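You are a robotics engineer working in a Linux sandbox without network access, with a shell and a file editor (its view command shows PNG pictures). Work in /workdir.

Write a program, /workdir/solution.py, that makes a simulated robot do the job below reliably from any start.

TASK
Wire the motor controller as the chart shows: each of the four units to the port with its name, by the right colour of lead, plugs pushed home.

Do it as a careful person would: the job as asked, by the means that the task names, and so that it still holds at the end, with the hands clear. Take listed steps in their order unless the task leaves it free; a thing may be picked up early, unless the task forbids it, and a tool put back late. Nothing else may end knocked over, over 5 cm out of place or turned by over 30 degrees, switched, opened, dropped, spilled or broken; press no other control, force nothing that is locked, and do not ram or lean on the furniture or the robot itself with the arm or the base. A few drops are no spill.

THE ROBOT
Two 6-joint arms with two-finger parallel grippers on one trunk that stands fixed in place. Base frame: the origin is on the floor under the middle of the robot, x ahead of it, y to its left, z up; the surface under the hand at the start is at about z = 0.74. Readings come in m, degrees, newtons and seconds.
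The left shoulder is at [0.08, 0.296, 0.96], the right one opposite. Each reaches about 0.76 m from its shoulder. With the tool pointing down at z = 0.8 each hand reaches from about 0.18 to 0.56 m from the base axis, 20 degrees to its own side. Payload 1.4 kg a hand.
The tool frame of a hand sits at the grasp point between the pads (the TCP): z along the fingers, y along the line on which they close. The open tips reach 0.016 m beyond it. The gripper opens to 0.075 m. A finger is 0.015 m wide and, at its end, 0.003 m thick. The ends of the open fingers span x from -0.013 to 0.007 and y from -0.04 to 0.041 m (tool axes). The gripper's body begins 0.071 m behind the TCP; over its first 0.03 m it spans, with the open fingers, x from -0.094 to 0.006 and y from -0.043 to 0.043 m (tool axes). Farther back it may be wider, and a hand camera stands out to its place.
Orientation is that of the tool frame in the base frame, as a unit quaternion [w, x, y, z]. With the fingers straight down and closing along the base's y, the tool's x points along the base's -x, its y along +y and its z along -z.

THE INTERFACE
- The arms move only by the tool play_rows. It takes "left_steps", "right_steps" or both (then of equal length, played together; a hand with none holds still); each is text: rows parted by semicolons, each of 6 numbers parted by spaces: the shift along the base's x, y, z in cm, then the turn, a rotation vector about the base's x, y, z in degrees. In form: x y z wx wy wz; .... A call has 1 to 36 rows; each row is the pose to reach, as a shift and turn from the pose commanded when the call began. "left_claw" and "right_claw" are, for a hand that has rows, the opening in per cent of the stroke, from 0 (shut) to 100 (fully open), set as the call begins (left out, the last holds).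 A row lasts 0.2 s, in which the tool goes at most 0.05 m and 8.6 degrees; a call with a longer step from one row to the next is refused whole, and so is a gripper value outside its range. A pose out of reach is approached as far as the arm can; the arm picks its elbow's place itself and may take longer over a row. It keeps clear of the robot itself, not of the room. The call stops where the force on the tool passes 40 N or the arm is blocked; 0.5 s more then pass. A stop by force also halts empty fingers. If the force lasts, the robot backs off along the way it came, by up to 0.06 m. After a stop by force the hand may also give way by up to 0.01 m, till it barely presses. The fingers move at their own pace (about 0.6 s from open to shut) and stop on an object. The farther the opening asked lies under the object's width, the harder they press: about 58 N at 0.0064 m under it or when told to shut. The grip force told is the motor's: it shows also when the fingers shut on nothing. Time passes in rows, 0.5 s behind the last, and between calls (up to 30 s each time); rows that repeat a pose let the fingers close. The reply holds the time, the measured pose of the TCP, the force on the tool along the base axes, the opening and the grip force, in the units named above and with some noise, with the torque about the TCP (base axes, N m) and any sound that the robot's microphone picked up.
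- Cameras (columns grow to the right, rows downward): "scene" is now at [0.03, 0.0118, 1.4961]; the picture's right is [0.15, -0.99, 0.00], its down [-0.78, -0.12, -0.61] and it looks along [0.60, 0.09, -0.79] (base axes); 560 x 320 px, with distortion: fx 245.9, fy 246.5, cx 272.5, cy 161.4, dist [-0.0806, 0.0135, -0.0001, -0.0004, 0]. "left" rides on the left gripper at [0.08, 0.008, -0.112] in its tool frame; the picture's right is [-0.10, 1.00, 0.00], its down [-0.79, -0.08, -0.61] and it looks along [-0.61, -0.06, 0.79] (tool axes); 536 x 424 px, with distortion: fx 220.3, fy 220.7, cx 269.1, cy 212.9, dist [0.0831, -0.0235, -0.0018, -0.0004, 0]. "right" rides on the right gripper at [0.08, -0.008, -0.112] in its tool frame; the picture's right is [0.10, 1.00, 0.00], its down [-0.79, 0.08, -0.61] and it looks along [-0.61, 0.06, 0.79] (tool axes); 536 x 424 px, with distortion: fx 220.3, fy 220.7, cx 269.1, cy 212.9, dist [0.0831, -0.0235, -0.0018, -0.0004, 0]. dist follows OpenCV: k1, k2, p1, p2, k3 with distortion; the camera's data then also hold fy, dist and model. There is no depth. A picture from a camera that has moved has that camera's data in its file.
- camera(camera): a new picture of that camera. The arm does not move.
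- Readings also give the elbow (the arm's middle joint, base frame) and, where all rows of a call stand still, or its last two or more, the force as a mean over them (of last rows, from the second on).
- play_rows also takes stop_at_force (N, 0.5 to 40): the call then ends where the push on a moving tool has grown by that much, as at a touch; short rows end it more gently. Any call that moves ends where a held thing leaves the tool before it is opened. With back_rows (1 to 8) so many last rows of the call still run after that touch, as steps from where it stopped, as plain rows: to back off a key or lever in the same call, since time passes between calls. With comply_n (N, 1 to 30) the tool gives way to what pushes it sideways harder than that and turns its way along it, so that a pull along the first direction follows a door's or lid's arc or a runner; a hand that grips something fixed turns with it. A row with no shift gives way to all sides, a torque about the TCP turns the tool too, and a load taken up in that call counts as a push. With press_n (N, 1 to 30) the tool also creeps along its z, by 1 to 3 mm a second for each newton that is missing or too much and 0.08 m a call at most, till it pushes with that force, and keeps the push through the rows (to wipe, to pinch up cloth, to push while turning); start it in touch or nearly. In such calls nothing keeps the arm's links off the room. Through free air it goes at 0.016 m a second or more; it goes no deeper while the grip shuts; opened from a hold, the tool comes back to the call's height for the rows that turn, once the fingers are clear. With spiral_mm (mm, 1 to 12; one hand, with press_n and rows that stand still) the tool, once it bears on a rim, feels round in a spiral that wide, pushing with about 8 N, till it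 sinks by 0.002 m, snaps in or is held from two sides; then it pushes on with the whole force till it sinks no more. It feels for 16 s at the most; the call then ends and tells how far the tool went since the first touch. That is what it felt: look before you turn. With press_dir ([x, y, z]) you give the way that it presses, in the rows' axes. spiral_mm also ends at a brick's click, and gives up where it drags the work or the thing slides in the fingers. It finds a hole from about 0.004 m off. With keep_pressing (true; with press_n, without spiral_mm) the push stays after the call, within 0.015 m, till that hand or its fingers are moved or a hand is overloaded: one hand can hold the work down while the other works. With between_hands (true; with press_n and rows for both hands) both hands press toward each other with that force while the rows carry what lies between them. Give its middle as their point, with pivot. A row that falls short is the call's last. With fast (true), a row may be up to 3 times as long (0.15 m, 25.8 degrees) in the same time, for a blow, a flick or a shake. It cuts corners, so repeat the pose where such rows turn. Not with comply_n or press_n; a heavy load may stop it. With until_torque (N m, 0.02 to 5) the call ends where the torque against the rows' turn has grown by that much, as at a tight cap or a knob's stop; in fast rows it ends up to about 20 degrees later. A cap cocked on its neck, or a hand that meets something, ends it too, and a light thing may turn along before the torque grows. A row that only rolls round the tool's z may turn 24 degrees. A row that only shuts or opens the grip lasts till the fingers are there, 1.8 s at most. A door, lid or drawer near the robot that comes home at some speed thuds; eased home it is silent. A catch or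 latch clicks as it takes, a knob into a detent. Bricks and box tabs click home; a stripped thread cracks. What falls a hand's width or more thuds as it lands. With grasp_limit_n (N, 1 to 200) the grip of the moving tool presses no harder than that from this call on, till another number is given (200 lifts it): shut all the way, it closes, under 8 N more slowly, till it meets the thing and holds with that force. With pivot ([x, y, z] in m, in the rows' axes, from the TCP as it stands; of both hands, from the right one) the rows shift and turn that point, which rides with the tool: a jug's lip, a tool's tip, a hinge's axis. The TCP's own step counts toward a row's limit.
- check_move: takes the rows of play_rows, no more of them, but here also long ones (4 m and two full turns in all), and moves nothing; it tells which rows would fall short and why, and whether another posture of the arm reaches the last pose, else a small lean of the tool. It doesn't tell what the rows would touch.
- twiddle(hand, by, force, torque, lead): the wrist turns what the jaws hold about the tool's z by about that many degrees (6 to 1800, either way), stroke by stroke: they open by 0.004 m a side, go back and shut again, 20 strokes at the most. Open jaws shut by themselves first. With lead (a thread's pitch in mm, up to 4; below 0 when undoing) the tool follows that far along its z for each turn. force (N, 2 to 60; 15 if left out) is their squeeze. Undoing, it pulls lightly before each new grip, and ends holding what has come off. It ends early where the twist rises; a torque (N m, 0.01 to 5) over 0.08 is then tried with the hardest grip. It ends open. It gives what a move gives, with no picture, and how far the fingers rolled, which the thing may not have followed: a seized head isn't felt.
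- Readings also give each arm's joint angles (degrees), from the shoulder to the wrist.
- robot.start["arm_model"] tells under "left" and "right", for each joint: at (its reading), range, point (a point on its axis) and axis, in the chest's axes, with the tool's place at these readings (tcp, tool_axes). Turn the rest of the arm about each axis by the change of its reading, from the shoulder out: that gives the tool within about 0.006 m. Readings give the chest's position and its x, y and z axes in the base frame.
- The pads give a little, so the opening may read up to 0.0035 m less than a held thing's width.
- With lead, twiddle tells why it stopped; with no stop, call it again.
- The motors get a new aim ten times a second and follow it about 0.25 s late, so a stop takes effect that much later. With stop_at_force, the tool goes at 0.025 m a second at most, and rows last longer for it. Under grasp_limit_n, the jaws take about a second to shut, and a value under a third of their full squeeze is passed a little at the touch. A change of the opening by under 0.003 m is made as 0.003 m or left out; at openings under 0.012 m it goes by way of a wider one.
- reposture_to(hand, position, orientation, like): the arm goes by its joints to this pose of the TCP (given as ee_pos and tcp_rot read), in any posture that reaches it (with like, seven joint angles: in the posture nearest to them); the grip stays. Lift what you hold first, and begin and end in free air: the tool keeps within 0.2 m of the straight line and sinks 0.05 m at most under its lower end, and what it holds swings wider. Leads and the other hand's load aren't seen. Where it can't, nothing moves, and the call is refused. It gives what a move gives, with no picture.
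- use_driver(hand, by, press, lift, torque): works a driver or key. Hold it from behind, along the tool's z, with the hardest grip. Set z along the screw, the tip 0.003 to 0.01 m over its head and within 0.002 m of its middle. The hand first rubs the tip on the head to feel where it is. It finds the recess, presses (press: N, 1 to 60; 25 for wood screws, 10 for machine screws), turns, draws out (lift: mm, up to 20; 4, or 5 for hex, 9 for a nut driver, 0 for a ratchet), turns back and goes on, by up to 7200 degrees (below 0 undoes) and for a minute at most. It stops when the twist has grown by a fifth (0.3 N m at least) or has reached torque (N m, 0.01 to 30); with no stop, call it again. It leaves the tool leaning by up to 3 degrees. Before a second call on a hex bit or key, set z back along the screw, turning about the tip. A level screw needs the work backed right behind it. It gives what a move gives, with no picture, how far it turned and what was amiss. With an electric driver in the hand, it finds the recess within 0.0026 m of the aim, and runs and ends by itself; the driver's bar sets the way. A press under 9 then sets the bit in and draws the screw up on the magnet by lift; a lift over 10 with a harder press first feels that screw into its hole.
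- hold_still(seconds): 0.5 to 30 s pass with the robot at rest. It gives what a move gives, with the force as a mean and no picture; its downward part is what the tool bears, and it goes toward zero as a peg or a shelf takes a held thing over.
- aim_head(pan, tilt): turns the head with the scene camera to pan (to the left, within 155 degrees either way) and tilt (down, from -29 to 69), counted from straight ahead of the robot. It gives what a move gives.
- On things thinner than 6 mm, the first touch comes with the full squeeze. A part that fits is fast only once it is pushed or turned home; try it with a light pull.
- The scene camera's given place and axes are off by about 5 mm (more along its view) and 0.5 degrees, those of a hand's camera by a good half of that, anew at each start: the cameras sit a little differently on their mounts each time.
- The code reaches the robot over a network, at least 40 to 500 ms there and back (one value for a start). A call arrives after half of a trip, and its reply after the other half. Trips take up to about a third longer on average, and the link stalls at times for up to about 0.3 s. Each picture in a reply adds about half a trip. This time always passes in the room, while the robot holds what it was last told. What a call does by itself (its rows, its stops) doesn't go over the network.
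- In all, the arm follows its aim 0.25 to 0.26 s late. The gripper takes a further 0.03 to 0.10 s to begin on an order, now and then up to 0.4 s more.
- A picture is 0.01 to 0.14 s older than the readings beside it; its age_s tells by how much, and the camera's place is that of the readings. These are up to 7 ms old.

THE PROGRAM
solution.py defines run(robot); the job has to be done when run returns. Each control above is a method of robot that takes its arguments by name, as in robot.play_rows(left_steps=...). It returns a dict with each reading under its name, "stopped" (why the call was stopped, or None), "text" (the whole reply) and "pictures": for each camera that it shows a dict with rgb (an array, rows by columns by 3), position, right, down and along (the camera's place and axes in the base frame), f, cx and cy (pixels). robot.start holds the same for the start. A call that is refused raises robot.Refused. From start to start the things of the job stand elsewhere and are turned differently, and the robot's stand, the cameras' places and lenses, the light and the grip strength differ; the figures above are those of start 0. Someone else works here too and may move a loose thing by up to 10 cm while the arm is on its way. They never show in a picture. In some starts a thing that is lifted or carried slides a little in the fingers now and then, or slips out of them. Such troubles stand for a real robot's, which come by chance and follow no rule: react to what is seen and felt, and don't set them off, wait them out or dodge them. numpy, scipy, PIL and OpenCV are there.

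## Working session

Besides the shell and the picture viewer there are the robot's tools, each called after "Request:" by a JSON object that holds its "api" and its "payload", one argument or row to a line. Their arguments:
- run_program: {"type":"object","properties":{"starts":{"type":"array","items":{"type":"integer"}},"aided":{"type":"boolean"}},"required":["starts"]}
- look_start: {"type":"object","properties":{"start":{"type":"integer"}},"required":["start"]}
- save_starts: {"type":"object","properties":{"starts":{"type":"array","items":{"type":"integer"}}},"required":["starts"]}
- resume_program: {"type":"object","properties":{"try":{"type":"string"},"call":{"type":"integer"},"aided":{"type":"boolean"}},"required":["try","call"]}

Start 0 reads:
time: 0.0
left_ee_pos: [0.3195, 0.2339, 0.98]
left_tcp_rot: [0.002, 0.004, 1.0, 0.003]
left_ft_force: [-0.9, 1.1, 0.2]
left_moment: [0.01, -0.01, -0.02]
left_grip_width: 0.0751
left_grasp_force: 0.0
left_joint angles: [12.5, 8.3, 0.0, 95.7, 75.9, 90.4, 12.2]
left_elbow: [0.1172, 0.2869, 1.2211]
right_ee_pos: [0.2704, -0.0459, 0.9803]
right_tcp_rot: [0.003, -0.002, 1.0, -0.001]
right_ft_force: [0.1, -0.2, 0.3]
right_moment: [-0.02, -0.01, 0.06]
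right_grip_width: 0.0751
right_grasp_force: 0.0
right_joint angles: [45.2, 19.2, 0.0, 81.9, 78.6, 90.3, 45.0]
right_elbow: [0.1351, -0.2238, 1.209]
chest position: [0.0001, 0.0001, 0.9601]
chest axes: [[1.0, -0.0004, 0.0], [0.0004, 1.0, 0.0], [0.0, 0.0, 1.0]]
head pan, tilt: [8.8, 52.4]
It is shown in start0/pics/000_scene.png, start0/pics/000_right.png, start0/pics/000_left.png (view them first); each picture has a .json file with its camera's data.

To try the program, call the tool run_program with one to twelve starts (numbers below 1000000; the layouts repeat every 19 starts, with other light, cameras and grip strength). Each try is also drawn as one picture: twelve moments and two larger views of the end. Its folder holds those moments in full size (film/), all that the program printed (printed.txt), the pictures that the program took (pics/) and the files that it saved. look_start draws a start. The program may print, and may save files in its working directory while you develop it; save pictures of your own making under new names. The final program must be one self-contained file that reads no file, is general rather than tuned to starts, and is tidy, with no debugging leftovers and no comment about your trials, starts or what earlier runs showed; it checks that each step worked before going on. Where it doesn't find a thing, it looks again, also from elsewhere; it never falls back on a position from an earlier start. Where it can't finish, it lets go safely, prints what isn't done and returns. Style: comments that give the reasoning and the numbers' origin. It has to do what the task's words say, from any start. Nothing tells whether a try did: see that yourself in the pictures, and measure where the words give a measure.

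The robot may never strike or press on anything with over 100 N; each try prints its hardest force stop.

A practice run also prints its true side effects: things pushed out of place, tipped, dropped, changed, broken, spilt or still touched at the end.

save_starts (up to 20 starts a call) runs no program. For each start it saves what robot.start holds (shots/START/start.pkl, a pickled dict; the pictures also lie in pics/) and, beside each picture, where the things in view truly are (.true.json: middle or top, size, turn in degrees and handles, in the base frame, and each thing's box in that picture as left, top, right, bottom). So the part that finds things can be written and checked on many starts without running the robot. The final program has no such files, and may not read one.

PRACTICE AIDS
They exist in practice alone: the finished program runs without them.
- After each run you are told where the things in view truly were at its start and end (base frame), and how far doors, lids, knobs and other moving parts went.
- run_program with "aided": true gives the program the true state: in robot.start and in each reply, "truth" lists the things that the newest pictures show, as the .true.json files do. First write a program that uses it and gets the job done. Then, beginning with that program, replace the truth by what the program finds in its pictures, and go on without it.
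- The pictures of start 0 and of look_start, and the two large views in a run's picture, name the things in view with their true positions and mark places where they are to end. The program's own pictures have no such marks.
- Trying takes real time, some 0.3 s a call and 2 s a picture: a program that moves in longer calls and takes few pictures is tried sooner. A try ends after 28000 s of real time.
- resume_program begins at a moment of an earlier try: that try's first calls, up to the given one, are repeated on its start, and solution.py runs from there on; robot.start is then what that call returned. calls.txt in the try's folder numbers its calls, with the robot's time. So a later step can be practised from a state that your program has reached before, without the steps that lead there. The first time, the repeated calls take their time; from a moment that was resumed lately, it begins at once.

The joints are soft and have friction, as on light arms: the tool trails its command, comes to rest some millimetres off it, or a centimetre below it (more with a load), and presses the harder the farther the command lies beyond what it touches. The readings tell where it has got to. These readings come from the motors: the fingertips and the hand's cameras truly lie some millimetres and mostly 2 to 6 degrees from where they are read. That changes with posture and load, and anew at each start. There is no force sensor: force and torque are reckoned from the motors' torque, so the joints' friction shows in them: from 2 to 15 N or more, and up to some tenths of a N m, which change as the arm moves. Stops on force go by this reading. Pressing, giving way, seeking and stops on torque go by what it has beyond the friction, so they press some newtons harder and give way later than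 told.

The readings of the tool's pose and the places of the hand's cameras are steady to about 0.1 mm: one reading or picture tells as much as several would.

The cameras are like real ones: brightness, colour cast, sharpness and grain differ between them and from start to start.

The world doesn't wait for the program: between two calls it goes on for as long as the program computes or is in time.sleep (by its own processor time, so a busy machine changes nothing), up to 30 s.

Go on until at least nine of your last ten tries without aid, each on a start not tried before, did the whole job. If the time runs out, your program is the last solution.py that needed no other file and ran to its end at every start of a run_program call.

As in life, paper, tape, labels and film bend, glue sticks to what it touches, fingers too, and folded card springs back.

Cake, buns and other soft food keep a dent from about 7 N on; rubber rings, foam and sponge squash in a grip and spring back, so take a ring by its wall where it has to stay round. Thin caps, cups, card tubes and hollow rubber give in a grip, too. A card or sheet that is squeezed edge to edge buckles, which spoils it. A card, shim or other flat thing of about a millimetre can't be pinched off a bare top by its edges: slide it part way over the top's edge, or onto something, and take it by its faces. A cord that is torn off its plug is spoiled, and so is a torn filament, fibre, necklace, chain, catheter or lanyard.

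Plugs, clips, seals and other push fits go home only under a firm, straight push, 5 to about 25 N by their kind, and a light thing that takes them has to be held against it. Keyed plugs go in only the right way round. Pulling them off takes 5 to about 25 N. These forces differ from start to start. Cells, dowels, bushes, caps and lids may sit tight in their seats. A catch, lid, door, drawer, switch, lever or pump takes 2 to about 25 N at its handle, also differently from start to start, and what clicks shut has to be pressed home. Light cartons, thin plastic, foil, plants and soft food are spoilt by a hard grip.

```bash
cd /workdir; ls -laR . | head -50; cat start0/pics/*.json; nproc; free -g; python3 -c "import cv2,scipy,numpy;print(cv2.__version__,scipy.__version__,numpy.__version__)"; pip list 2>/dev/null
```

```text
.:
total 16
drwxr-xr-x  4 agent agent 4096 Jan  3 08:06 .
drwxr-xr-x 22 root  root  4096 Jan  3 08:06 ..
drwxr-xr-x  2 agent agent 4096 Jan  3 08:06 pics
drwxr-xr-x  3 agent agent 4096 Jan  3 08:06 start0

./pics:
total 8
drwxr-xr-x 2 agent agent 4096 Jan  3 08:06 .
drwxr-xr-x 4 agent agent 4096 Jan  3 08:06 ..

./start0:
total 12
drwxr-xr-x 3 agent agent 4096 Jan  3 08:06 .
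drwxr-xr-x 4 agent agent 4096 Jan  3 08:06 ..
drwxr-xr-x 2 agent agent 4096 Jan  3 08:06 pics

./start0/pics:
total 908
drwxr-xr-x 2 agent agent   4096 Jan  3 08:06 .
drwxr-xr-x 3 agent agent   4096 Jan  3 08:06 ..
-rw-r--r-- 1 agent agent    278 Jan  1  1970 000_left.json
-rw-r--r-- 1 agent agent 350713 Jan  1  1970 000_left.png
-rw-r--r-- 1 agent agent    279 Jan  1  1970 000_right.json
-rw-r--r-- 1 agent agent 319798 Jan  1  1970 000_right.png
-rw-r--r-- 1 agent agent    275 Jan  1  1970 000_scene.json
-rw-r--r-- 1 agent agent 231345 Jan  1  1970 000_scene.png
{"position": [0.2396, 0.2421, 1.0912], "right": [0.1048, 0.9944, 0.0068], "down": [0.7846, -0.0869, 0.6139], "along": [0.6112, -0.059, -0.7893], "f": 220.3, "cx": 269.1, "cy": 212.9, "fy": 220.7, "dist": [0.0831, -0.0235, -0.0018, -0.0004, 0], "model": "radial", "age_s": 0.017}{"position": [0.1891, -0.0529, 1.0911], "right": [-0.0998, 0.995, -0.0013], "down": [0.7839, 0.0793, 0.6158], "along": [0.6128, 0.0605, -0.7879], "f": 220.3, "cx": 269.1, "cy": 212.9, "fy": 220.7, "dist": [0.0831, -0.0235, -0.0018, -0.0004, 0], "model": "radial", "age_s": 0.015}{"position": [0.03, 0.0118, 1.4961], "right": [0.1534, -0.9882, 0.0], "down": [-0.7827, -0.1215, -0.6105], "along": [0.6032, 0.0936, -0.7921], "f": 245.9, "cx": 272.5, "cy": 161.4, "fy": 246.5, "dist": [-0.0806, 0.0135, -0.0001, -0.0004, 0], "model": "radial", "age_s": 0.04}2
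               total        used        free      shared  buff/cache   available
Mem:               3           0           3           0           0           3
Swap:              0           0           0
4.12.0 1.16.1 2.3.5
```

View /workdir/start0/pics/000_scene.png

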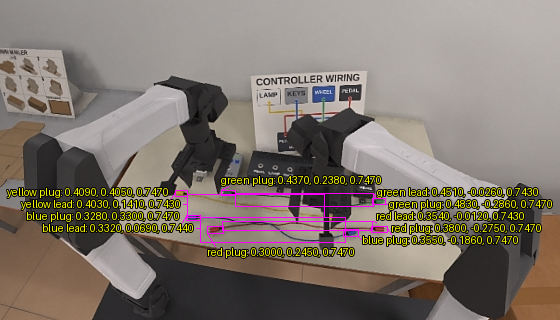

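View /workdir/start0/pics/000_right.png

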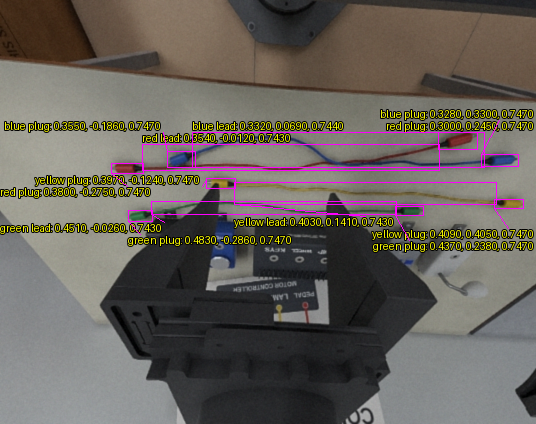

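View /workdir/start0/pics/000_left.png

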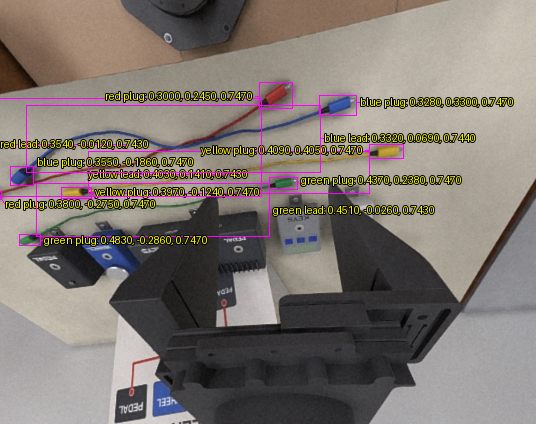

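Request:
{"api": "save_starts", "payload": {
  "starts": [0,1,2,3,4,5,6,7,8,9,10,11,12,13,14,15,16,17,18]
}}

```text
shots/0: start.pkl, pics/000_scene.true.json, pics/000_right.true.json, pics/000_left.true.json
shots/1: start.pkl, pics/000_scene.true.json, pics/000_right.true.json, pics/000_left.true.json
shots/2: start.pkl, pics/000_scene.true.json, pics/000_right.true.json, pics/000_left.true.json
shots/3: start.pkl, pics/000_scene.true.json, pics/000_right.true.json, pics/000_left.true.json
shots/4: start.pkl, pics/000_scene.true.json, pics/000_right.true.json, pics/000_left.true.json
shots/5: start.pkl, pics/000_scene.true.json, pics/000_right.true.json, pics/000_left.true.json
shots/6: start.pkl, pics/000_scene.true.json, pics/000_right.true.json, pics/000_left.true.json
shots/7: start.pkl, pics/000_scene.true.json, pics/000_right.true.json, pics/000_left.true.json
shots/8: start.pkl, pics/000_scene.true.json, pics/000_right.true.json, pics/000_left.true.json
shots/9: start.pkl, pics/000_scene.true.json, pics/000_right.true.json, pics/000_left.true.json
shots/10: start.pkl, pics/000_scene.true.json, pics/000_right.true.json, pics/000_left.true.json
shots/11: start.pkl, pics/000_scene.true.json, pics/000_right.true.json, pics/000_left.true.json
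shots/12: start.pkl, pics/000_scene.true.json, pics/000_right.true.json, pics/000_left.true.json
shots/13: start.pkl, pics/000_scene.true.json, pics/000_right.true.json, pics/000_left.true.json
shots/14: start.pkl, pics/000_scene.true.json, pics/000_right.true.json, pics/000_left.true.json
shots/15: start.pkl, pics/000_scene.true.json, pics/000_right.true.json, pics/000_left.true.json
shots/16: start.pkl, pics/000_scene.true.json, pics/000_right.true.json, pics/000_left.true.json
shots/17: start.pkl, pics/000_scene.true.json, pics/000_right.true.json, pics/000_left.true.json
shots/18: start.pkl, pics/000_scene.true.json, pics/000_right.true.json, pics/000_left.true.json
```

```bash
cd /workdir; ls shots/0/pics; cat shots/0/pics/000_scene.true.json; echo; python3 -c "
import pickle
d=pickle.load(open('shots/0/start.pkl','rb'))
for k,v in d.items():
    if k=='pictures':
        for c,p in v.items():
            print(c,{a:(b if a!='rgb' else b.shape) for a,b in p.items()})
    else: print(k,':',v)
"
```

```text
000_left.json
000_left.png
000_left.true.json
000_right.json
000_right.png
000_right.true.json
000_scene.json
000_scene.png
000_scene.true.json
{"time_s": 0.0, "things": [{"name": "yellow lead", "centre": [0.403, 0.141, 0.743], "corners": [[0.398, -0.101, 0.747], [0.398, -0.101, 0.747], [0.408, 0.383, 0.747], [0.408, 0.383, 0.747]], "top_z": 0.747, "box": [187, 194, 324, 217]}, {"name": "yellow plug", "centre": [0.409, 0.405, 0.747], "size": [0.014, 0.014, 0.05], "yaw": 171.0, "tilt": 90, "foot_top_z": [0.74, 0.755], "box": [175, 190, 187, 196]}, {"name": "yellow plug", "centre": [0.397, -0.124, 0.747], "size": [0.014, 0.014, 0.05], "yaw": 7.0, "tilt": 90, "foot_top_z": [0.74, 0.755]}, {"name": "red lead", "centre": [0.354, -0.012, 0.743], "corners": [[0.378, -0.253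, 0.747], [0.378, -0.253, 0.747], [0.308, 0.224, 0.747], [0.308, 0.224, 0.747]], "top_z": 0.747, "box": [222, 221, 372, 230]}, {"name": "red plug", "centre": [0.3, 0.245, 0.747], "size": [0.014, 0.014, 0.05], "yaw": 30.0, "tilt": 90, "foot_top_z": [0.74, 0.755], "box": [207, 226, 223, 233]}, {"name": "red plug", "centre": [0.38, -0.275, 0.747], "size": [0.014, 0.014, 0.05], "yaw": 176.0, "tilt": 90, "foot_top_z": [0.74, 0.755], "box": [371, 226, 387, 232]}, {"name": "blue lead", "centre": [0.332, 0.069, 0.744], "corners": [[0.346, -0.165, 0.747], [0.346, -0.165, 0.747], [0.331, 0.307, 0.747], [0.331, 0.307, 0.747]], "top_z": 0.747, "box": [200, 217, 345, 242]}, {"name": "blue plug", "centre": [0.328, 0.33, 0.747], "size": [0.014, 0.014, 0.05], "yaw": 14.0, "tilt": 90, "foot_top_z": [0.74, 0.755], "box": [186, 215, 200, 220]}, {"name": "blue plug", "centre": [0.355, -0.186, 0.747], "size": [0.014, 0.014, 0.05], "yaw": -161.0, "tilt": 90, "foot_top_z": [0.74, 0.755], "box": [343, 229, 358, 236]}, {"name": "green lead", "centre": [0.451, -0.026, 0.743], "corners": [[0.477, -0.264, 0.747], [0.477, -0.264, 0.747], [0.439, 0.215, 0.747], [0.439, 0.215, 0.747]], "top_z": 0.747, "box": [235, 193, 373, 206]}, {"name": "green plug", "centre": [0.437, 0.238, 0.747], "size": [0.014, 0.014, 0.05], "yaw": 13.0, "tilt": 90, "foot_top_z": [0.74, 0.755], "box": [221, 190, 235, 195]}, {"name": "green plug", "centre": [0.483, -0.286, 0.747], "size": [0.014, 0.014, 0.05], "yaw": 96.0, "tilt": 90, "foot_top_z": [0.74, 0.754], "box": [372, 198, 385, 204]}]}
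stopped : None
text : time: 0.0
left_ee_pos: [0.3195, 0.2339, 0.98]
left_tcp_rot: [0.002, 0.004, 1.0, 0.003]
left_ft_force: [-0.9, 1.1, 0.2]
left_moment: [0.01, -0.01, -0.02]
left_grip_width: 0.0751
left_grasp_force: 0.0
left_joint angles: [12.5, 8.3, 0.0, 95.7, 75.9, 90.4, 12.2]
left_elbow: [0.1172, 0.2869, 1.2211]
right_ee_pos: [0.2704, -0.0459, 0.9803]
right_tcp_rot: [0.003, -0.002, 1.0, -0.001]
right_ft_force: [0.1, -0.2, 0.3]
right_moment: [-0.02, -0.01, 0.06]
right_grip_width: 0.0751
right_grasp_force: 0.0
right_joint angles: [45.2, 19.2, 0.0, 81.9, 78.6, 90.3, 45.0]
right_elbow: [0.1351, -0.2238, 1.209]
chest position: [0.0001, 0.0001, 0.9601]
chest axes: [[1.0, -0.0004, 0.0], [0.0004, 1.0, 0.0], [0.0, 0.0, 1.0]]
head pan, tilt: [8.8, 52.4]
time : 0.0
left_ee_pos : [0.3195, 0.2339, 0.98]
left_tcp_rot : [0.002, 0.004, 1.0, 0.003]
left_ft_force : [-0.9, 1.1, 0.2]
left_moment : [0.01, -0.01, -0.02]
left_grip_width : 0.0751
left_grasp_force : 0.0
left_joint angles : [12.5, 8.3, 0.0, 95.7, 75.9, 90.4, 12.2]
left_elbow : [0.1172, 0.2869, 1.2211]
right_ee_pos : [0.2704, -0.0459, 0.9803]
right_tcp_rot : [0.003, -0.002, 1.0, -0.001]
right_ft_force : [0.1, -0.2, 0.3]
right_moment : [-0.02, -0.01, 0.06]
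right_grip_width : 0.0751
right_grasp_force : 0.0
right_joint angles : [45.2, 19.2, 0.0, 81.9, 78.6, 90.3, 45.0]
right_elbow : [0.1351, -0.2238, 1.209]
chest position : [0.0001, 0.0001, 0.9601]
chest axes : [[1.0, -0.0004, 0.0], [0.0004, 1.0, 0.0], [0.0, 0.0, 1.0]]
head pan, tilt : [8.8, 52.4]
scene {'position': array([0.03  , 0.0118, 1.4961]), 'right': array([ 0.1534, -0.9882,  0.    ]), 'down': array([-0.7827, -0.1215, -0.6105]), 'along': array([ 0.6032,  0.0936, -0.7921]), 'f': 245.9, 'cx': 272.5, 'cy': 161.4, 'fy': 246.5, 'dist': array([-0.0806,  0.0135, -0.0001, -0.0004,  0.    ]), 'model': 'radial', 'age_s': 0.04, 'rgb': (320, 560, 3)}
right {'position': array([ 0.1891, -0.0529,  1.0911]), 'right': array([-0.0998,  0.995 , -0.0013]), 'down': array([0.7839, 0.0793, 0.6158]), 'along': array([ 0.6128,  0.0605, -0.7879]), 'f': 220.3, 'cx': 269.1, 'cy': 212.9, 'fy': 220.7, 'dist': array([ 0.0831, -0.0235, -0.0018, -0.0004,  0.    ]), 'model': 'radial', 'age_s': 0.015, 'rgb': (424, 536, 3)}
left {'position': array([0.2396, 0.2421, 1.0912]), 'right': array([0.1048, 0.9944, 0.0068]), 'down': array([ 0.7846, -0.0869,  0.6139]), 'along': array([ 0.6112, -0.059 , -0.7893]), 'f': 220.3, 'cx': 269.1, 'cy': 212.9, 'fy': 220.7, 'dist': array([ 0.0831, -0.0235, -0.0018, -0.0004,  0.    ]), 'model': 'radial', 'age_s': 0.017, 'rgb': (424, 536, 3)}
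arm_model : {'left': {'at': [12.54, 8.27, 0.0, 95.68, 75.91, 90.43, 12.17], 'range': [[-148.0, 173.0], [-88.0, 118.0], [0.0, 0.0], [2.0, 175.0], [-88.0, 88.0], [2.0, 178.0], [-118.0, 118.0]], 'point': [[0.06, 0.3, -0.0409], [0.0795, 0.2956, 0.0], [0.0795, 0.2956, 0.0], [0.1166, 0.2874, 0.2613], [0.3628, 0.2326, 0.2604], [0.4015, 0.224, 0.1865], [0.3631, 0.2329, 0.1511]], 'axis': [[0.0, 0.0, -1.0], [0.2171, 0.9762, 0.0], [0.0, 0.0, 0.0], [0.2171, 0.9762, 0.0], [0.2171, 0.9762, 0.0], [0.9762, -0.2171, 0.0024], [-0.0039, -0.0067, 1.0]], 'slides': [False, False, False, False, False, False, False], 'tcp': [0.3196, 0.234, 0.0199], 'tool_axes': [[-1.0, 0.0065, -0.0039], [0.0064, 1.0, 0.0068], [0.0039, 0.0067, -1.0]]}, 'right': {'at': [45.17, 19.24, 0.0, 81.91, 78.65, 90.29, 44.99], 'range': [[-148.0, 173.0], [-88.0, 118.0], [0.0, 0.0], [2.0, 175.0], [-88.0, 88.0], [2.0, 178.0], [-118.0, 118.0]], 'point': [[0.06, -0.3, -0.0409], [0.0741, -0.2858, 0.0], [0.0741, -0.2858, 0.0], [0.1354, -0.2241, 0.2493], [0.3131, -0.0454, 0.2608], [0.3411, -0.0172, 0.1869], [0.3135, -0.0453, 0.1515]], 'axis': [[0.0, 0.0, 1.0], [-0.7092, 0.705, 0.0], [0.0, 0.0, 0.0], [-0.7092, 0.705, 0.0], [-0.7092, 0.705, 0.0], [-0.705, -0.7092, -0.0036], [0.0061, -0.001, -1.0]], 'slides': [False, False, False, False, False, False, False], 'tcp': [0.2703, -0.0455, 0.0202], 'tool_axes': [[-1.0, -0.0031, -0.0061], [-0.0031, 1.0, -0.001], [0.0061, -0.001, -1.0]]}}
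```

```bash
cd /workdir; mkdir -p tmp; python3 -c "
import cv2,numpy as np
ims=[cv2.imread(f'shots/{i}/pics/000_scene.png') for i in range(19)]
ims.append(ims[0]*0)
for k in range(2):
  s=ims[k*10:k*10+10]
  s+= [ims[0]*0]*2
  cv2.imwrite(f'tmp/m{k}.png',np.vstack([np.hstack(s[r*3:r*3+3]) for r in range(4)]))
"
```

```text
(no output)
```

View /workdir/tmp/m0.png

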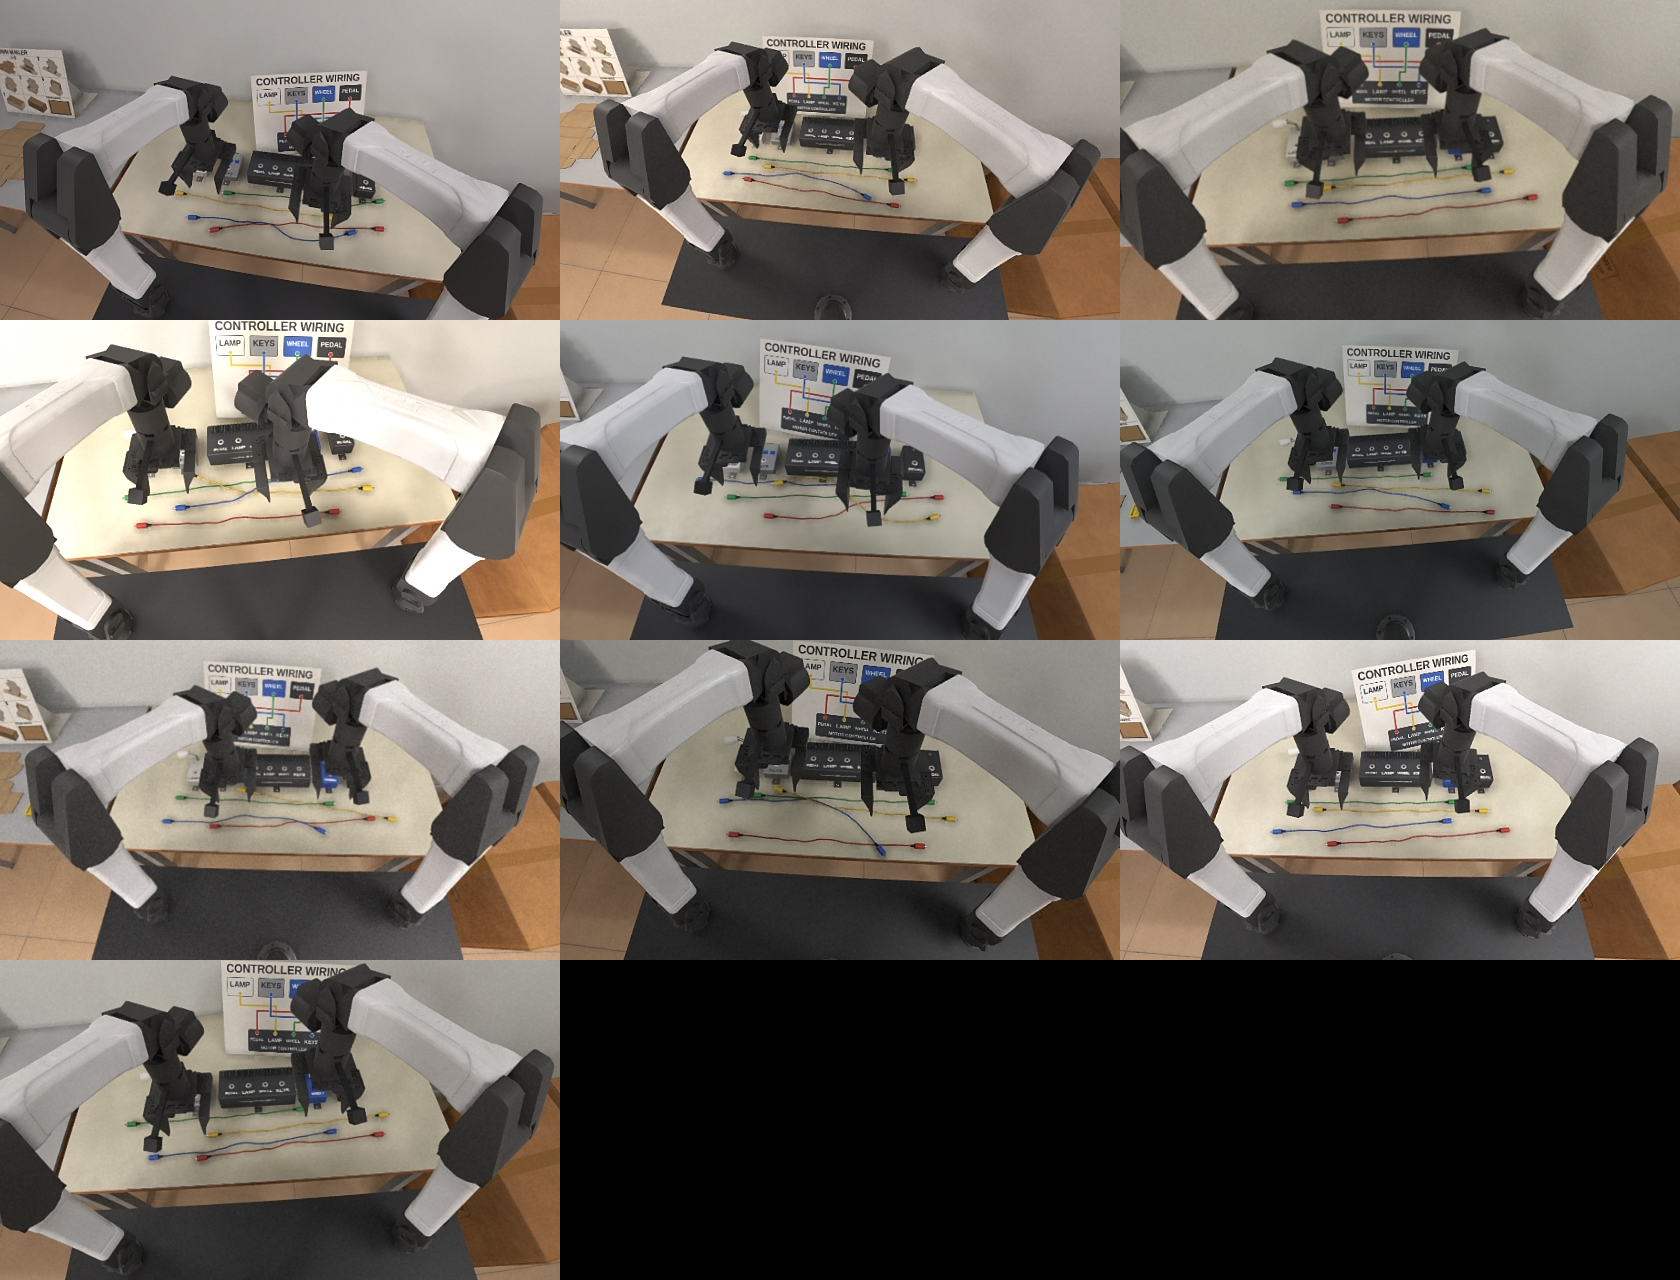

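View /workdir/tmp/m1.png

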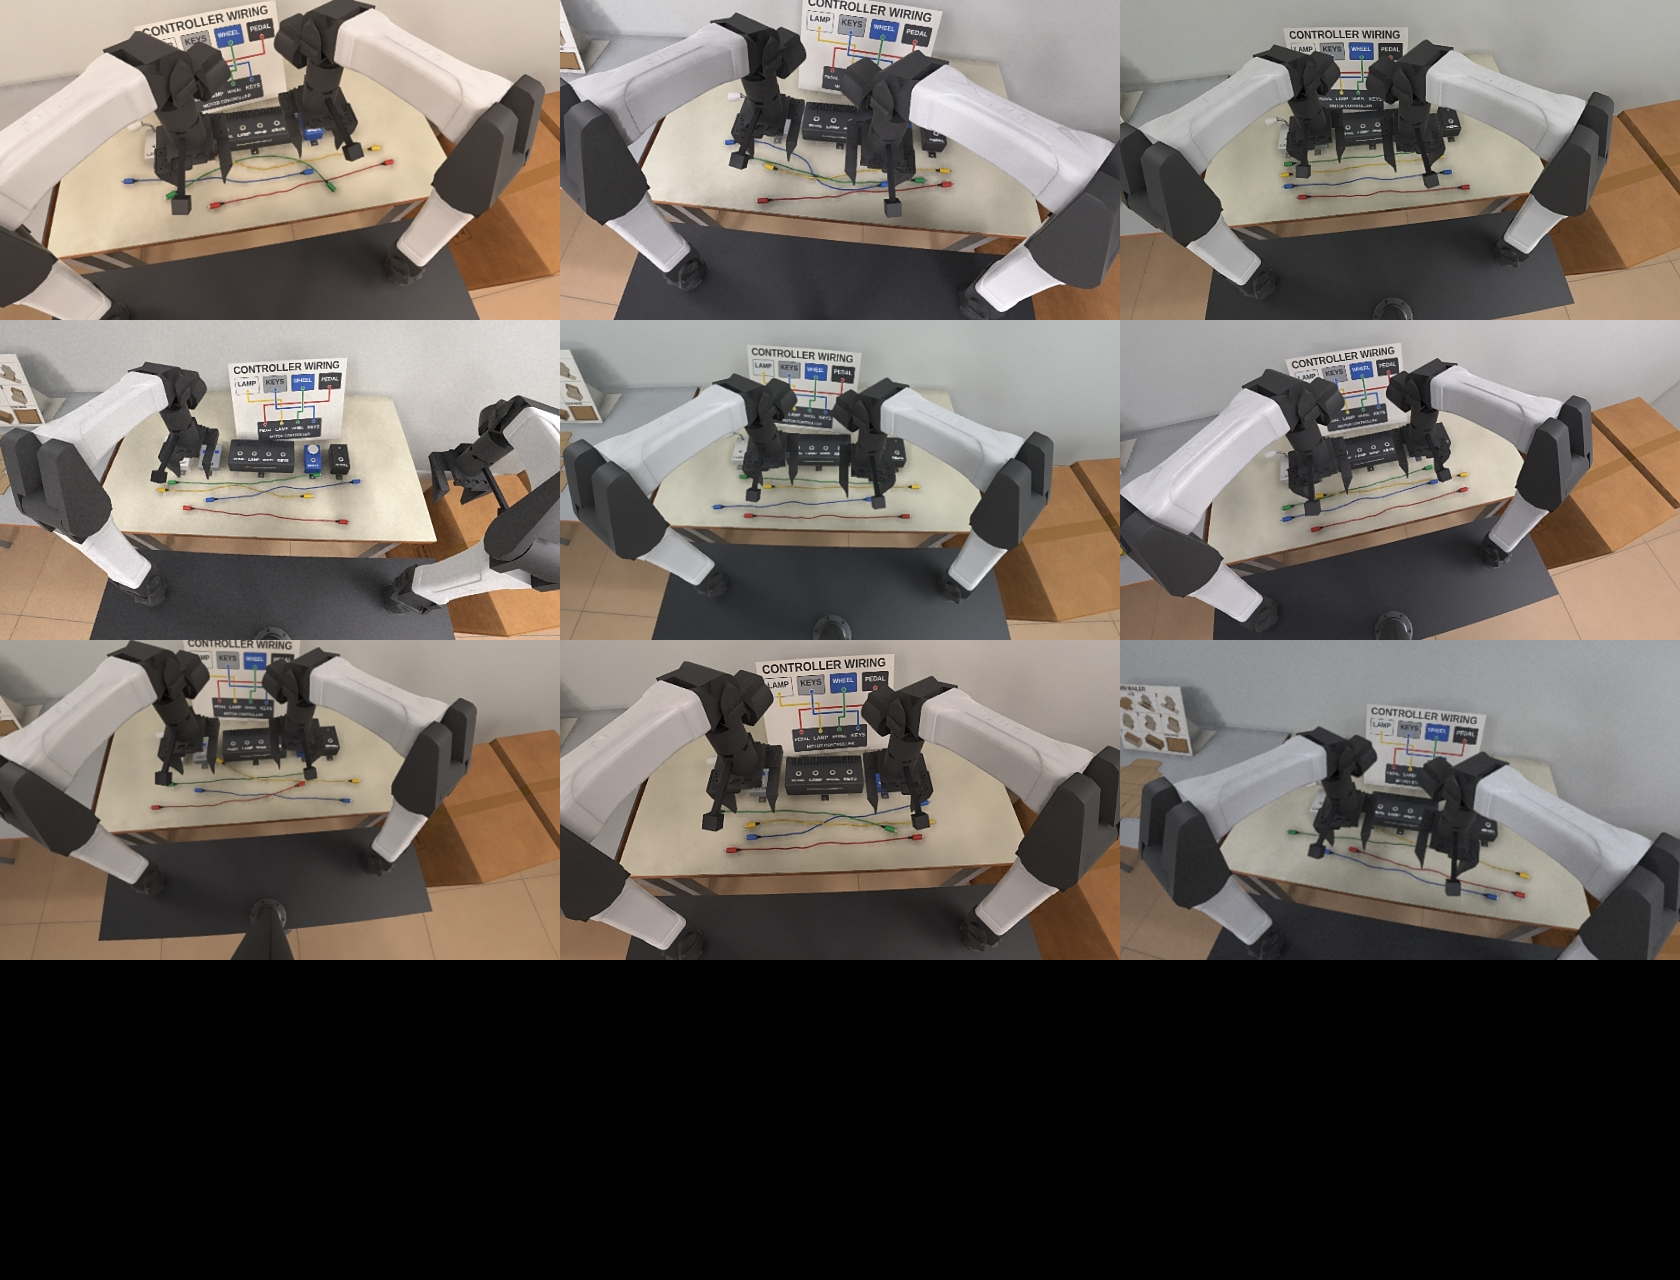

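```bash
cd /workdir; python3 -c "
import cv2,numpy as np
im=cv2.imread('shots/13/pics/000_scene.png')[20:230,130:400]
cv2.imwrite('tmp/a.png',cv2.resize(im,None,fx=5,fy=5,interpolation=cv2.INTER_CUBIC))
"
python3 - <<'E'
import json,pickle,glob
names=set()
for i in range(19):
    d=pickle.load(open(f'/workdir/shots/{i}/start.pkl','rb'))
    print(i,d['left_ee_pos'],d['right_ee_pos'],d['chest position'],d['head pan, tilt'],d['scene']['position'],d['scene']['f'],d['left']['f'],d['right']['f'],d['left']['rgb'].shape,d['scene']['rgb'].shape)
    seen={}
    for c in ('scene','left','right'):
        for t in json.load(open(f'/workdir/shots/{i}/pics/000_{c}.true.json'))['things']:
            names.add(t['name'])
            if 'plug' in t['name']: seen[(t['name'],tuple(t['centre']))]=t
    print('    ',[(k[0][0],k[1]) for k in sorted(seen)])
print(names)
E
```

```text
Traceback (most recent call last):
  File "<stdin>", line 5, in <module>
KeyError: 'scene'
```

View /workdir/tmp/a.png

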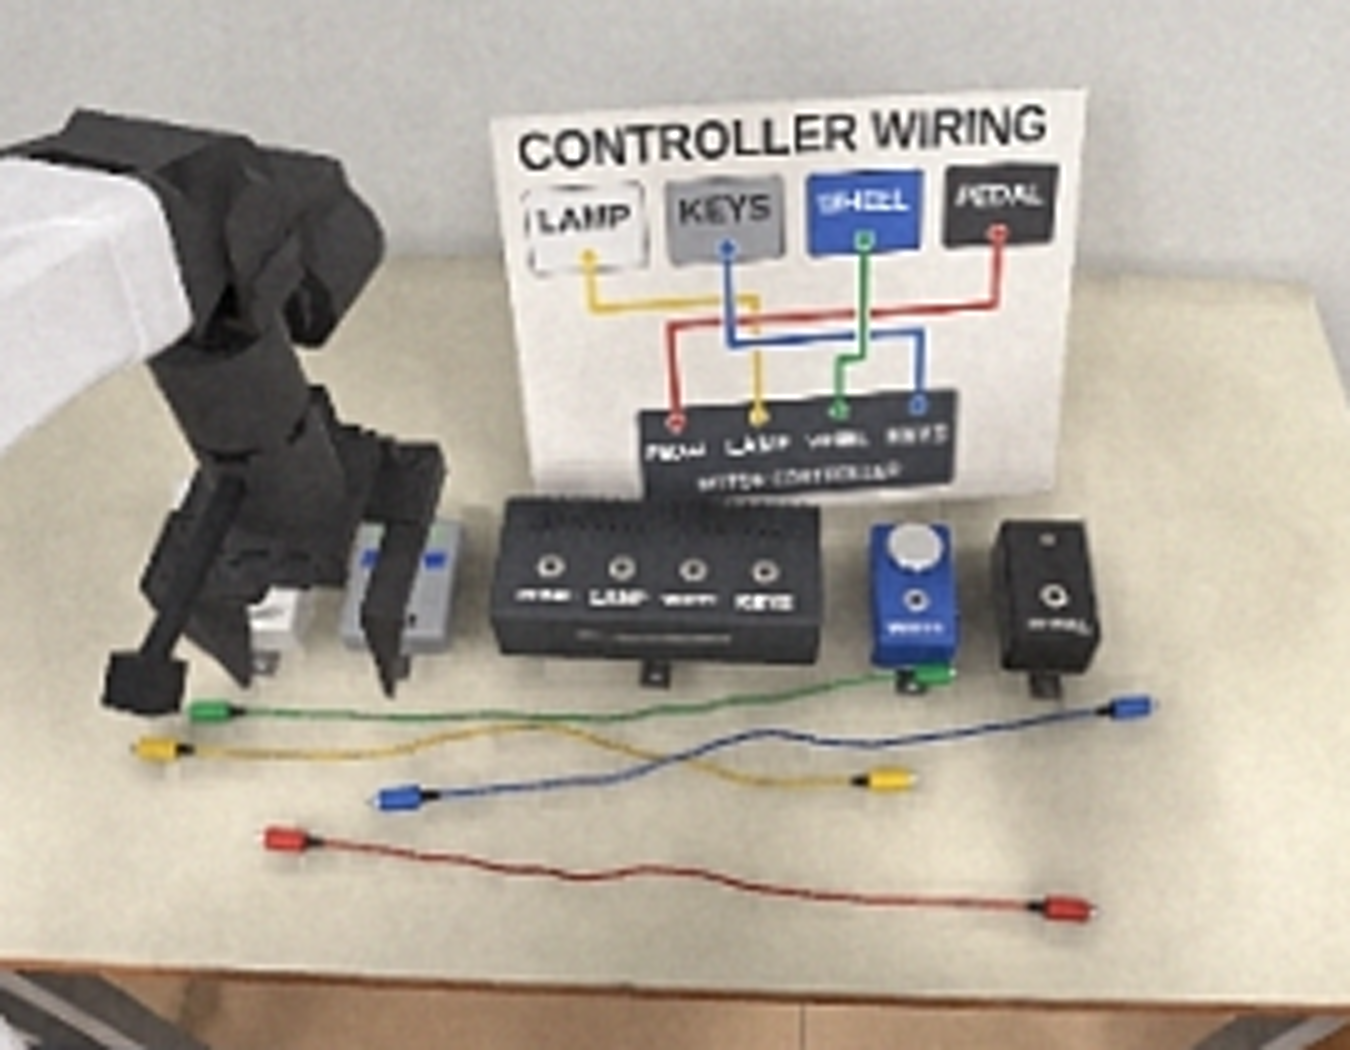

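Request:
{"api": "look_start", "payload": {
  "start": 13
}}

```text
time: 0.0
left_ee_pos: [0.332, 0.216, 0.9801]
left_tcp_rot: [0.003, 0.002, 1.0, 0.002]
left_ft_force: [-0.3, 0.5, 0.4]
left_moment: [0.01, 0.0, 0.01]
left_grip_width: 0.0749
left_grasp_force: 0.1
left_joint angles: [15.0, 11.7, 0.0, 91.6, 76.4, 90.3, 14.8]
left_elbow: [0.1311, 0.281, 1.219]
right_ee_pos: [0.2821, -0.4315, 0.9784]
right_tcp_rot: [0.001, 0.003, 1.0, -0.004]
right_ft_force: [0.6, -0.8, 0.8]
right_moment: [-0.02, 0.01, -0.03]
right_grip_width: 0.0749
right_grasp_force: 0.0
right_joint angles: [-26.1, 5.1, 0.0, 99.7, 75.0, 90.4, -25.8]
right_elbow: [0.099, -0.3191, 1.223]
chest position: [0.0001, 0.0, 0.96]
chest axes: [[1.0, 0.0, 0.0], [0.0, 1.0, 0.0], [0.0, 0.0, 1.0]]
head pan, tilt: [2.2, 59.8]
pictures: runs/002_start13/pics/000_scene.png, runs/002_start13/pics/000_right.png, runs/002_start13/pics/000_left.png
```

```bash
cd /workdir; python3 - <<'E'
import json,pickle,glob
names=set()
for i in range(19):
    d=pickle.load(open(f'/workdir/shots/{i}/start.pkl','rb'))
    p=d['pictures']
    print(i,d['left_ee_pos'],d['right_ee_pos'],d['head pan, tilt'],p['scene']['position'],p['scene']['f'],p['left']['f'],p['right']['f'],p['left']['rgb'].shape,p['scene']['rgb'].shape)
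    seen={}
    for c in ('scene','left','right'):
        for t in json.load(open(f'/workdir/shots/{i}/pics/000_{c}.true.json'))['things']:
            names.add(t['name'])
            if 'plug' in t['name']: seen[(t['name'],tuple(t['centre']))]=t
    print('    ',' '.join('%s %.2f %.2f %.3f|'%(k[0][0],*k[1]) for k in sorted(seen)))
print(names)
E
```

```text
0 [0.3195, 0.2339, 0.98] [0.2704, -0.0459, 0.9803] [8.8, 52.4] [0.03   0.0118 1.4961] 245.9 220.3 220.3 (424, 536, 3) (320, 560, 3)
     b 0.33 0.33 0.747| b 0.35 -0.19 0.747| g 0.44 0.24 0.747| g 0.48 -0.29 0.747| r 0.30 0.24 0.747| r 0.38 -0.28 0.747| y 0.40 -0.12 0.747| y 0.41 0.41 0.747|
1 [0.336, 0.2094, 0.9804] [0.2633, -0.0785, 1.0248] [5.5, 60.8] [0.0212 0.0065 1.4856] 223.1 220.3 220.3 (424, 536, 3) (320, 560, 3)
     b 0.30 -0.09 0.747| b 0.35 0.43 0.747| g 0.42 -0.18 0.747| g 0.42 0.35 0.747| r 0.28 -0.18 0.747| r 0.33 0.35 0.747| y 0.38 -0.24 0.747| y 0.39 0.28 0.747|
2 [0.3176, 0.1022, 0.9803] [0.3045, -0.1378, 0.9803] [-2.5, 59.1] [ 0.0235 -0.0031  1.4877] 289.6 220.3 220.3 (424, 536, 3) (320, 560, 3)
     b 0.35 0.24 0.747| b 0.36 -0.29 0.747| g 0.41 0.27 0.747| g 0.44 -0.26 0.747| r 0.30 0.11 0.747| r 0.33 -0.42 0.747| y 0.40 0.16 0.747| y 0.42 -0.37 0.747|
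3 [0.2936, 0.1619, 0.9802] [0.2623, -0.0764, 0.9805] [-6.1, 62.2] [ 0.0195 -0.007   1.4839] 281.2 220.3 220.3 (424, 536, 3) (320, 560, 3)
     b 0.36 0.21 0.747| b 0.43 -0.31 0.747| g 0.41 0.36 0.747| g 0.43 -0.17 0.747| r 0.30 -0.21 0.747| r 0.32 0.32 0.747| y 0.36 -0.32 0.747| y 0.47 0.19 0.750|
4 [0.3206, 0.2296, 0.9804] [0.2696, -0.0431, 0.9805] [2.8, 58.7] [0.0239 0.0033 1.4881] 272.0 220.3 220.3 (424, 536, 3) (320, 560, 3)
     b 0.46 0.45 0.747| b 0.46 -0.08 0.747| g 0.40 0.34 0.747| g 0.43 -0.19 0.747| r 0.34 0.21 0.747| r 0.43 -0.30 0.747| y 0.36 -0.28 0.747| y 0.46 0.20 0.748|
5 [0.303, 0.1386, 1.0023] [0.3063, -0.1313, 0.9803] [-4.6, 61.2] [ 0.0208 -0.0054  1.4851] 232.0 220.3 220.3 (424, 536, 3) (320, 560, 3)
     b 0.31 -0.20 0.747| b 0.40 0.31 0.747| g 0.44 -0.16 0.747| g 0.46 0.37 0.747| r 0.27 -0.35 0.747| r 0.34 0.17 0.747| y 0.35 -0.36 0.747| y 0.42 0.17 0.747|
6 [0.3088, 0.1226, 0.9806] [0.3107, -0.1258, 1.0025] [1.8, 61.2] [0.0209 0.0021 1.4851] 241.0 220.3 220.3 (424, 536, 3) (320, 560, 3)
     b 0.32 -0.14 0.747| b 0.34 0.38 0.747| g 0.42 -0.17 0.747| g 0.44 0.35 0.747| r 0.33 0.22 0.747| r 0.37 -0.31 0.747| y 0.37 -0.39 0.747| y 0.47 0.13 0.747|
7 [0.307, 0.1315, 1.0098] [0.257, -0.0915, 1.0114] [3.5, 61.9] [0.02   0.0041 1.4842] 273.8 220.3 220.3 (424, 536, 3) (320, 560, 3)
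     b 0.27 -0.12 0.747| b 0.40 0.35 0.747| g 0.42 0.26 0.747| g 0.43 -0.27 0.747| r 0.29 -0.23 0.747| r 0.29 0.30 0.747| y 0.38 -0.33 0.747| y 0.45 0.19 0.747|
8 [0.2911, 0.1633, 0.9803] [0.3161, -0.1061, 0.9807] [0.9, 60.7] [2.1600e-02 1.0000e-03 1.4856e+00] 260.1 220.3 220.3 (424, 536, 3) (320, 560, 3)
     b 0.32 0.38 0.747| b 0.36 -0.15 0.747| g 0.42 0.35 0.747| g 0.43 -0.18 0.747| r 0.28 0.20 0.747| r 0.33 -0.33 0.747| y 0.40 0.26 0.747| y 0.40 -0.27 0.747|
9 [0.2929, 0.1602, 0.9803] [0.3058, -0.1335, 1.013] [-3.9, 60.8] [ 0.0213 -0.0045  1.4855] 275.5 220.3 220.3 (424, 536, 3) (320, 560, 3)
     b 0.33 0.32 0.747| b 0.38 -0.21 0.747| g 0.45 0.41 0.747| g 0.47 -0.12 0.747| r 0.32 0.18 0.747| r 0.36 -0.35 0.747| y 0.40 0.15 0.747| y 0.43 -0.38 0.747|
10 [0.2621, 0.0813, 1.0208] [0.2955, -0.1544, 1.019] [-10.2, 60.8] [ 0.0204 -0.0119  1.4856] 282.2 220.3 220.3 (424, 536, 3) (320, 560, 3)
     b 0.38 -0.18 0.747| b 0.44 0.34 0.747| g 0.32 -0.24 0.748| g 0.37 0.21 0.747| r 0.32 0.09 0.747| r 0.37 -0.44 0.747| y 0.42 -0.41 0.747| y 0.50 0.10 0.747|
11 [0.2991, 0.1481, 0.9803] [0.2618, -0.0758, 0.9804] [5.3, 61.5] [0.0203 0.0061 1.4847] 275.6 220.3 220.3 (424, 536, 3) (320, 560, 3)
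     b 0.36 -0.13 0.747| b 0.45 0.35 0.747| g 0.38 -0.23 0.747| g 0.41 0.29 0.747| r 0.28 0.21 0.747| r 0.38 -0.31 0.747| y 0.38 0.21 0.747| y 0.42 -0.31 0.747|
12 [0.308, 0.1272, 0.9802] [0.261, -0.0822, 1.0004] [-6.5, 62.0] [ 0.0196 -0.0075  1.4842] 244.1 220.3 220.3 (424, 536, 3) (320, 560, 3)
     b 0.35 -0.23 0.747| b 0.36 0.30 0.747| g 0.44 -0.23 0.747| g 0.44 0.30 0.747| r 0.29 -0.28 0.747| r 0.31 0.25 0.747| y 0.40 0.31 0.747| y 0.41 -0.22 0.747|
13 [0.332, 0.216, 0.9801] [0.2821, -0.4315, 0.9784] [2.2, 59.8] [0.0226 0.0027 1.4868] 233.4 220.3 220.3 (424, 536, 3) (320, 560, 3)
     b 0.37 0.23 0.747| b 0.46 -0.29 0.747| g 0.43 0.38 0.747| g 0.48 -0.14 0.753| r 0.30 -0.22 0.747| r 0.33 0.31 0.747| y 0.40 -0.11 0.747| y 0.40 0.41 0.747|
14 [0.2975, 0.1533, 0.98] [0.2662, -0.065, 0.9804] [1.3, 61.7] [0.0204 0.0015 1.4845] 233.7 220.3 220.3 (424, 536, 3) (320, 560, 3)
     b 0.31 0.40 0.747| b 0.35 -0.12 0.747| g 0.42 -0.19 0.747| g 0.43 0.34 0.747| r 0.28 0.29 0.747| r 0.29 -0.24 0.747| y 0.40 0.24 0.747| y 0.41 -0.29 0.747|
15 [0.263, 0.0725, 1.0252] [0.2941, -0.1577, 0.9801] [-13.6, 61.8] [ 0.0197 -0.016   1.482 ] 231.8 220.3 220.3 (424, 536, 3) (320, 560, 3)
     b 0.35 0.28 0.747| b 0.36 -0.25 0.747| g 0.39 0.28 0.747| g 0.43 -0.25 0.747| r 0.29 0.18 0.747| r 0.31 -0.35 0.747| y 0.37 -0.37 0.747| y 0.41 0.16 0.747|
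16 [0.2991, 0.1473, 1.0173] [0.3172, -0.105, 0.9805] [-4.6, 67.3] [ 0.0129 -0.0048  1.4784] 222.7 220.3 220.3 (424, 536, 3) (320, 560, 3)
     b 0.29 -0.30 0.747| b 0.38 0.22 0.747| g 0.41 0.33 0.747| g 0.42 -0.20 0.747| r 0.32 0.37 0.747| r 0.37 -0.15 0.747| y 0.37 -0.35 0.747| y 0.49 0.15 0.747|
17 [0.2958, 0.1531, 1.0204] [0.3035, -0.1384, 0.9801] [-2.1, 59.7] [ 0.0227 -0.0025  1.4868] 278.0 220.3 220.3 (424, 536, 3) (320, 560, 3)
     b 0.35 0.22 0.747| b 0.45 -0.29 0.747| g 0.36 -0.18 0.747| g 0.44 0.34 0.747| r 0.31 0.28 0.747| r 0.33 -0.25 0.747| y 0.38 -0.30 0.747| y 0.39 0.23 0.747|
18 [0.2906, 0.1626, 0.9802] [0.2672, -0.059, 0.9801] [9.7, 52.1] [0.03   0.0131 1.4964] 252.1 220.3 220.3 (424, 536, 3) (320, 560, 3)
     b 0.30 -0.24 0.747| b 0.36 0.28 0.747| g 0.41 0.43 0.747| g 0.44 -0.10 0.747| r 0.32 -0.33 0.747| r 0.38 0.20 0.747| y 0.38 -0.35 0.747| y 0.48 0.17 0.747|
{'yellow plug', 'red lead', 'blue lead', 'yellow lead', 'red plug', 'blue plug', 'green lead', 'green plug', 'wiring chart'}
```

View /workdir/runs/002_start13/pics/000_scene.png

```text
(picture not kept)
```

```bash
cd /workdir; mkdir -p dev; cat > dev/base0.py <<'E'
import numpy as np, cv2, pickle, time
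from scipy.spatial.transform import Rotation as Rot
def q2R(q): return Rot.from_quat([q[1],q[2],q[3],q[0]]).as_matrix()
def rv(v): return Rot.from_rotvec(np.radians(v)).as_matrix()
def logR(R): return np.degrees(Rot.from_matrix(R).as_rotvec())
DOWN=np.diag([-1.,1,-1])
np.set_printoptions(precision=4,suppress=True,linewidth=200)
class Bot:
    def __init__(s,robot):
        s.r=robot; s.last=robot.start; s.log=[('start',{},robot.start)]
        s.cmd={h:s.pose(h) for h in ('left','right')}
    def pose(s,h): return np.array(s.last[h+'_ee_pos']),q2R(s.last[h+'_tcp_rot'])
    def call(s,name,**k):
        r=getattr(s.r,name)(**k); s.log.append((name,k,r))
        if 'left_ee_pos' in r: s.last=r
        return r
    def cam(s,c): return s.call('camera',camera=c)['pictures'][c]
    def move(s,goals,claw={},step=0.04,turn=8,hold=0,**k):
        n=1
        for h,(p,R) in goals.items():
            p0,R0=s.cmd[h]
            n=max(n,int(np.ceil(np.linalg.norm(p-p0)/step)),int(np.ceil(np.linalg.norm(logR(R@R0.T))/turn)))
        for h,(p,R) in goals.items():
            p0,R0=s.cmd[h]; d=np.r_[(p-p0)*100,logR(R@R0.T)]
            k[h+'_steps']='; '.join(' '.join('%.3f'%v for v in d*min(1,(i+1)/n)) for i in range(n+hold))
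            if h in claw: k[h+'_claw']=claw[h]
        r=s.call('play_rows',**k)
        for h,(p,R) in goals.items():
            s.cmd[h]=(np.array(p,float),R); pm,Rm=s.pose(h)
            print('t %.1f'%r['time'],h,'goal',np.array(p),'err mm',((pm-p)*1000).round(1),'deg',logR(Rm@R.T).round(1),'F',r[h+'_ft_force'],'w',r[h+'_grip_width'],r[h+'_grasp_force'],'q',r[h+'_joint angles'],r['stopped'])
        return r
    def save(s): pickle.dump(s.log,open('log.pkl','wb'))
E
cat dev/base0.py > solution.py; cat >> solution.py <<'E'
def run(robot):
    b=Bot(robot); A=np.array
    print([a for a in dir(robot) if not a.startswith('_')])
    try:
        t=time.time()
        r=b.move({'left':(A([0.25,0.52,1.0]),rv([0,0,40])@DOWN),'right':(A([0.25,-0.52,1.0]),rv([0,0,-40])@DOWN)})
        print(r['text'],list(r.keys()),r['pictures'].keys(),time.time()-t)
        r=b.call('camera',camera='scene'); print(r['text'],r.keys())
        b.move({'left':(A([0.45,0.25,0.93]),DOWN),'right':(A([0.45,-0.18,0.93]),DOWN)})
        b.cam('left');b.cam('right')
        b.move({'left':(A([0.55,0.22,0.90]),DOWN),'right':(A([0.55,-0.18,0.90]),DOWN)})
        b.cam('left');b.cam('right')
        b.move({'left':(A([0.52,0.05,0.86]),DOWN),'right':(A([0.38,-0.275,0.85]),DOWN)})
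        b.cam('left');b.cam('right')
        b.move({'left':(A([0.33,0.33,0.85]),DOWN)})
        b.move({'left':(A([0.35,0.33,0.785]),DOWN),'right':(A([0.40,-0.275,0.785]),DOWN)})
        b.cam('left');b.cam('right')
        b.move({'left':(A([0.35,0.33,0.85]),DOWN),'right':(A([0.40,-0.275,0.85]),DOWN)},claw={'left':0,'right':20},hold=3)
        b.cam('left');b.cam('right')
        r=b.call('check_move',left_steps='20 0 0 0 -45 0; 30 0 0 0 -45 0; 40 0 0 0 -45 0; 50 0 0 0 -45 0');print(r)
    finally: b.save()
E
```

```text
(no output)
```

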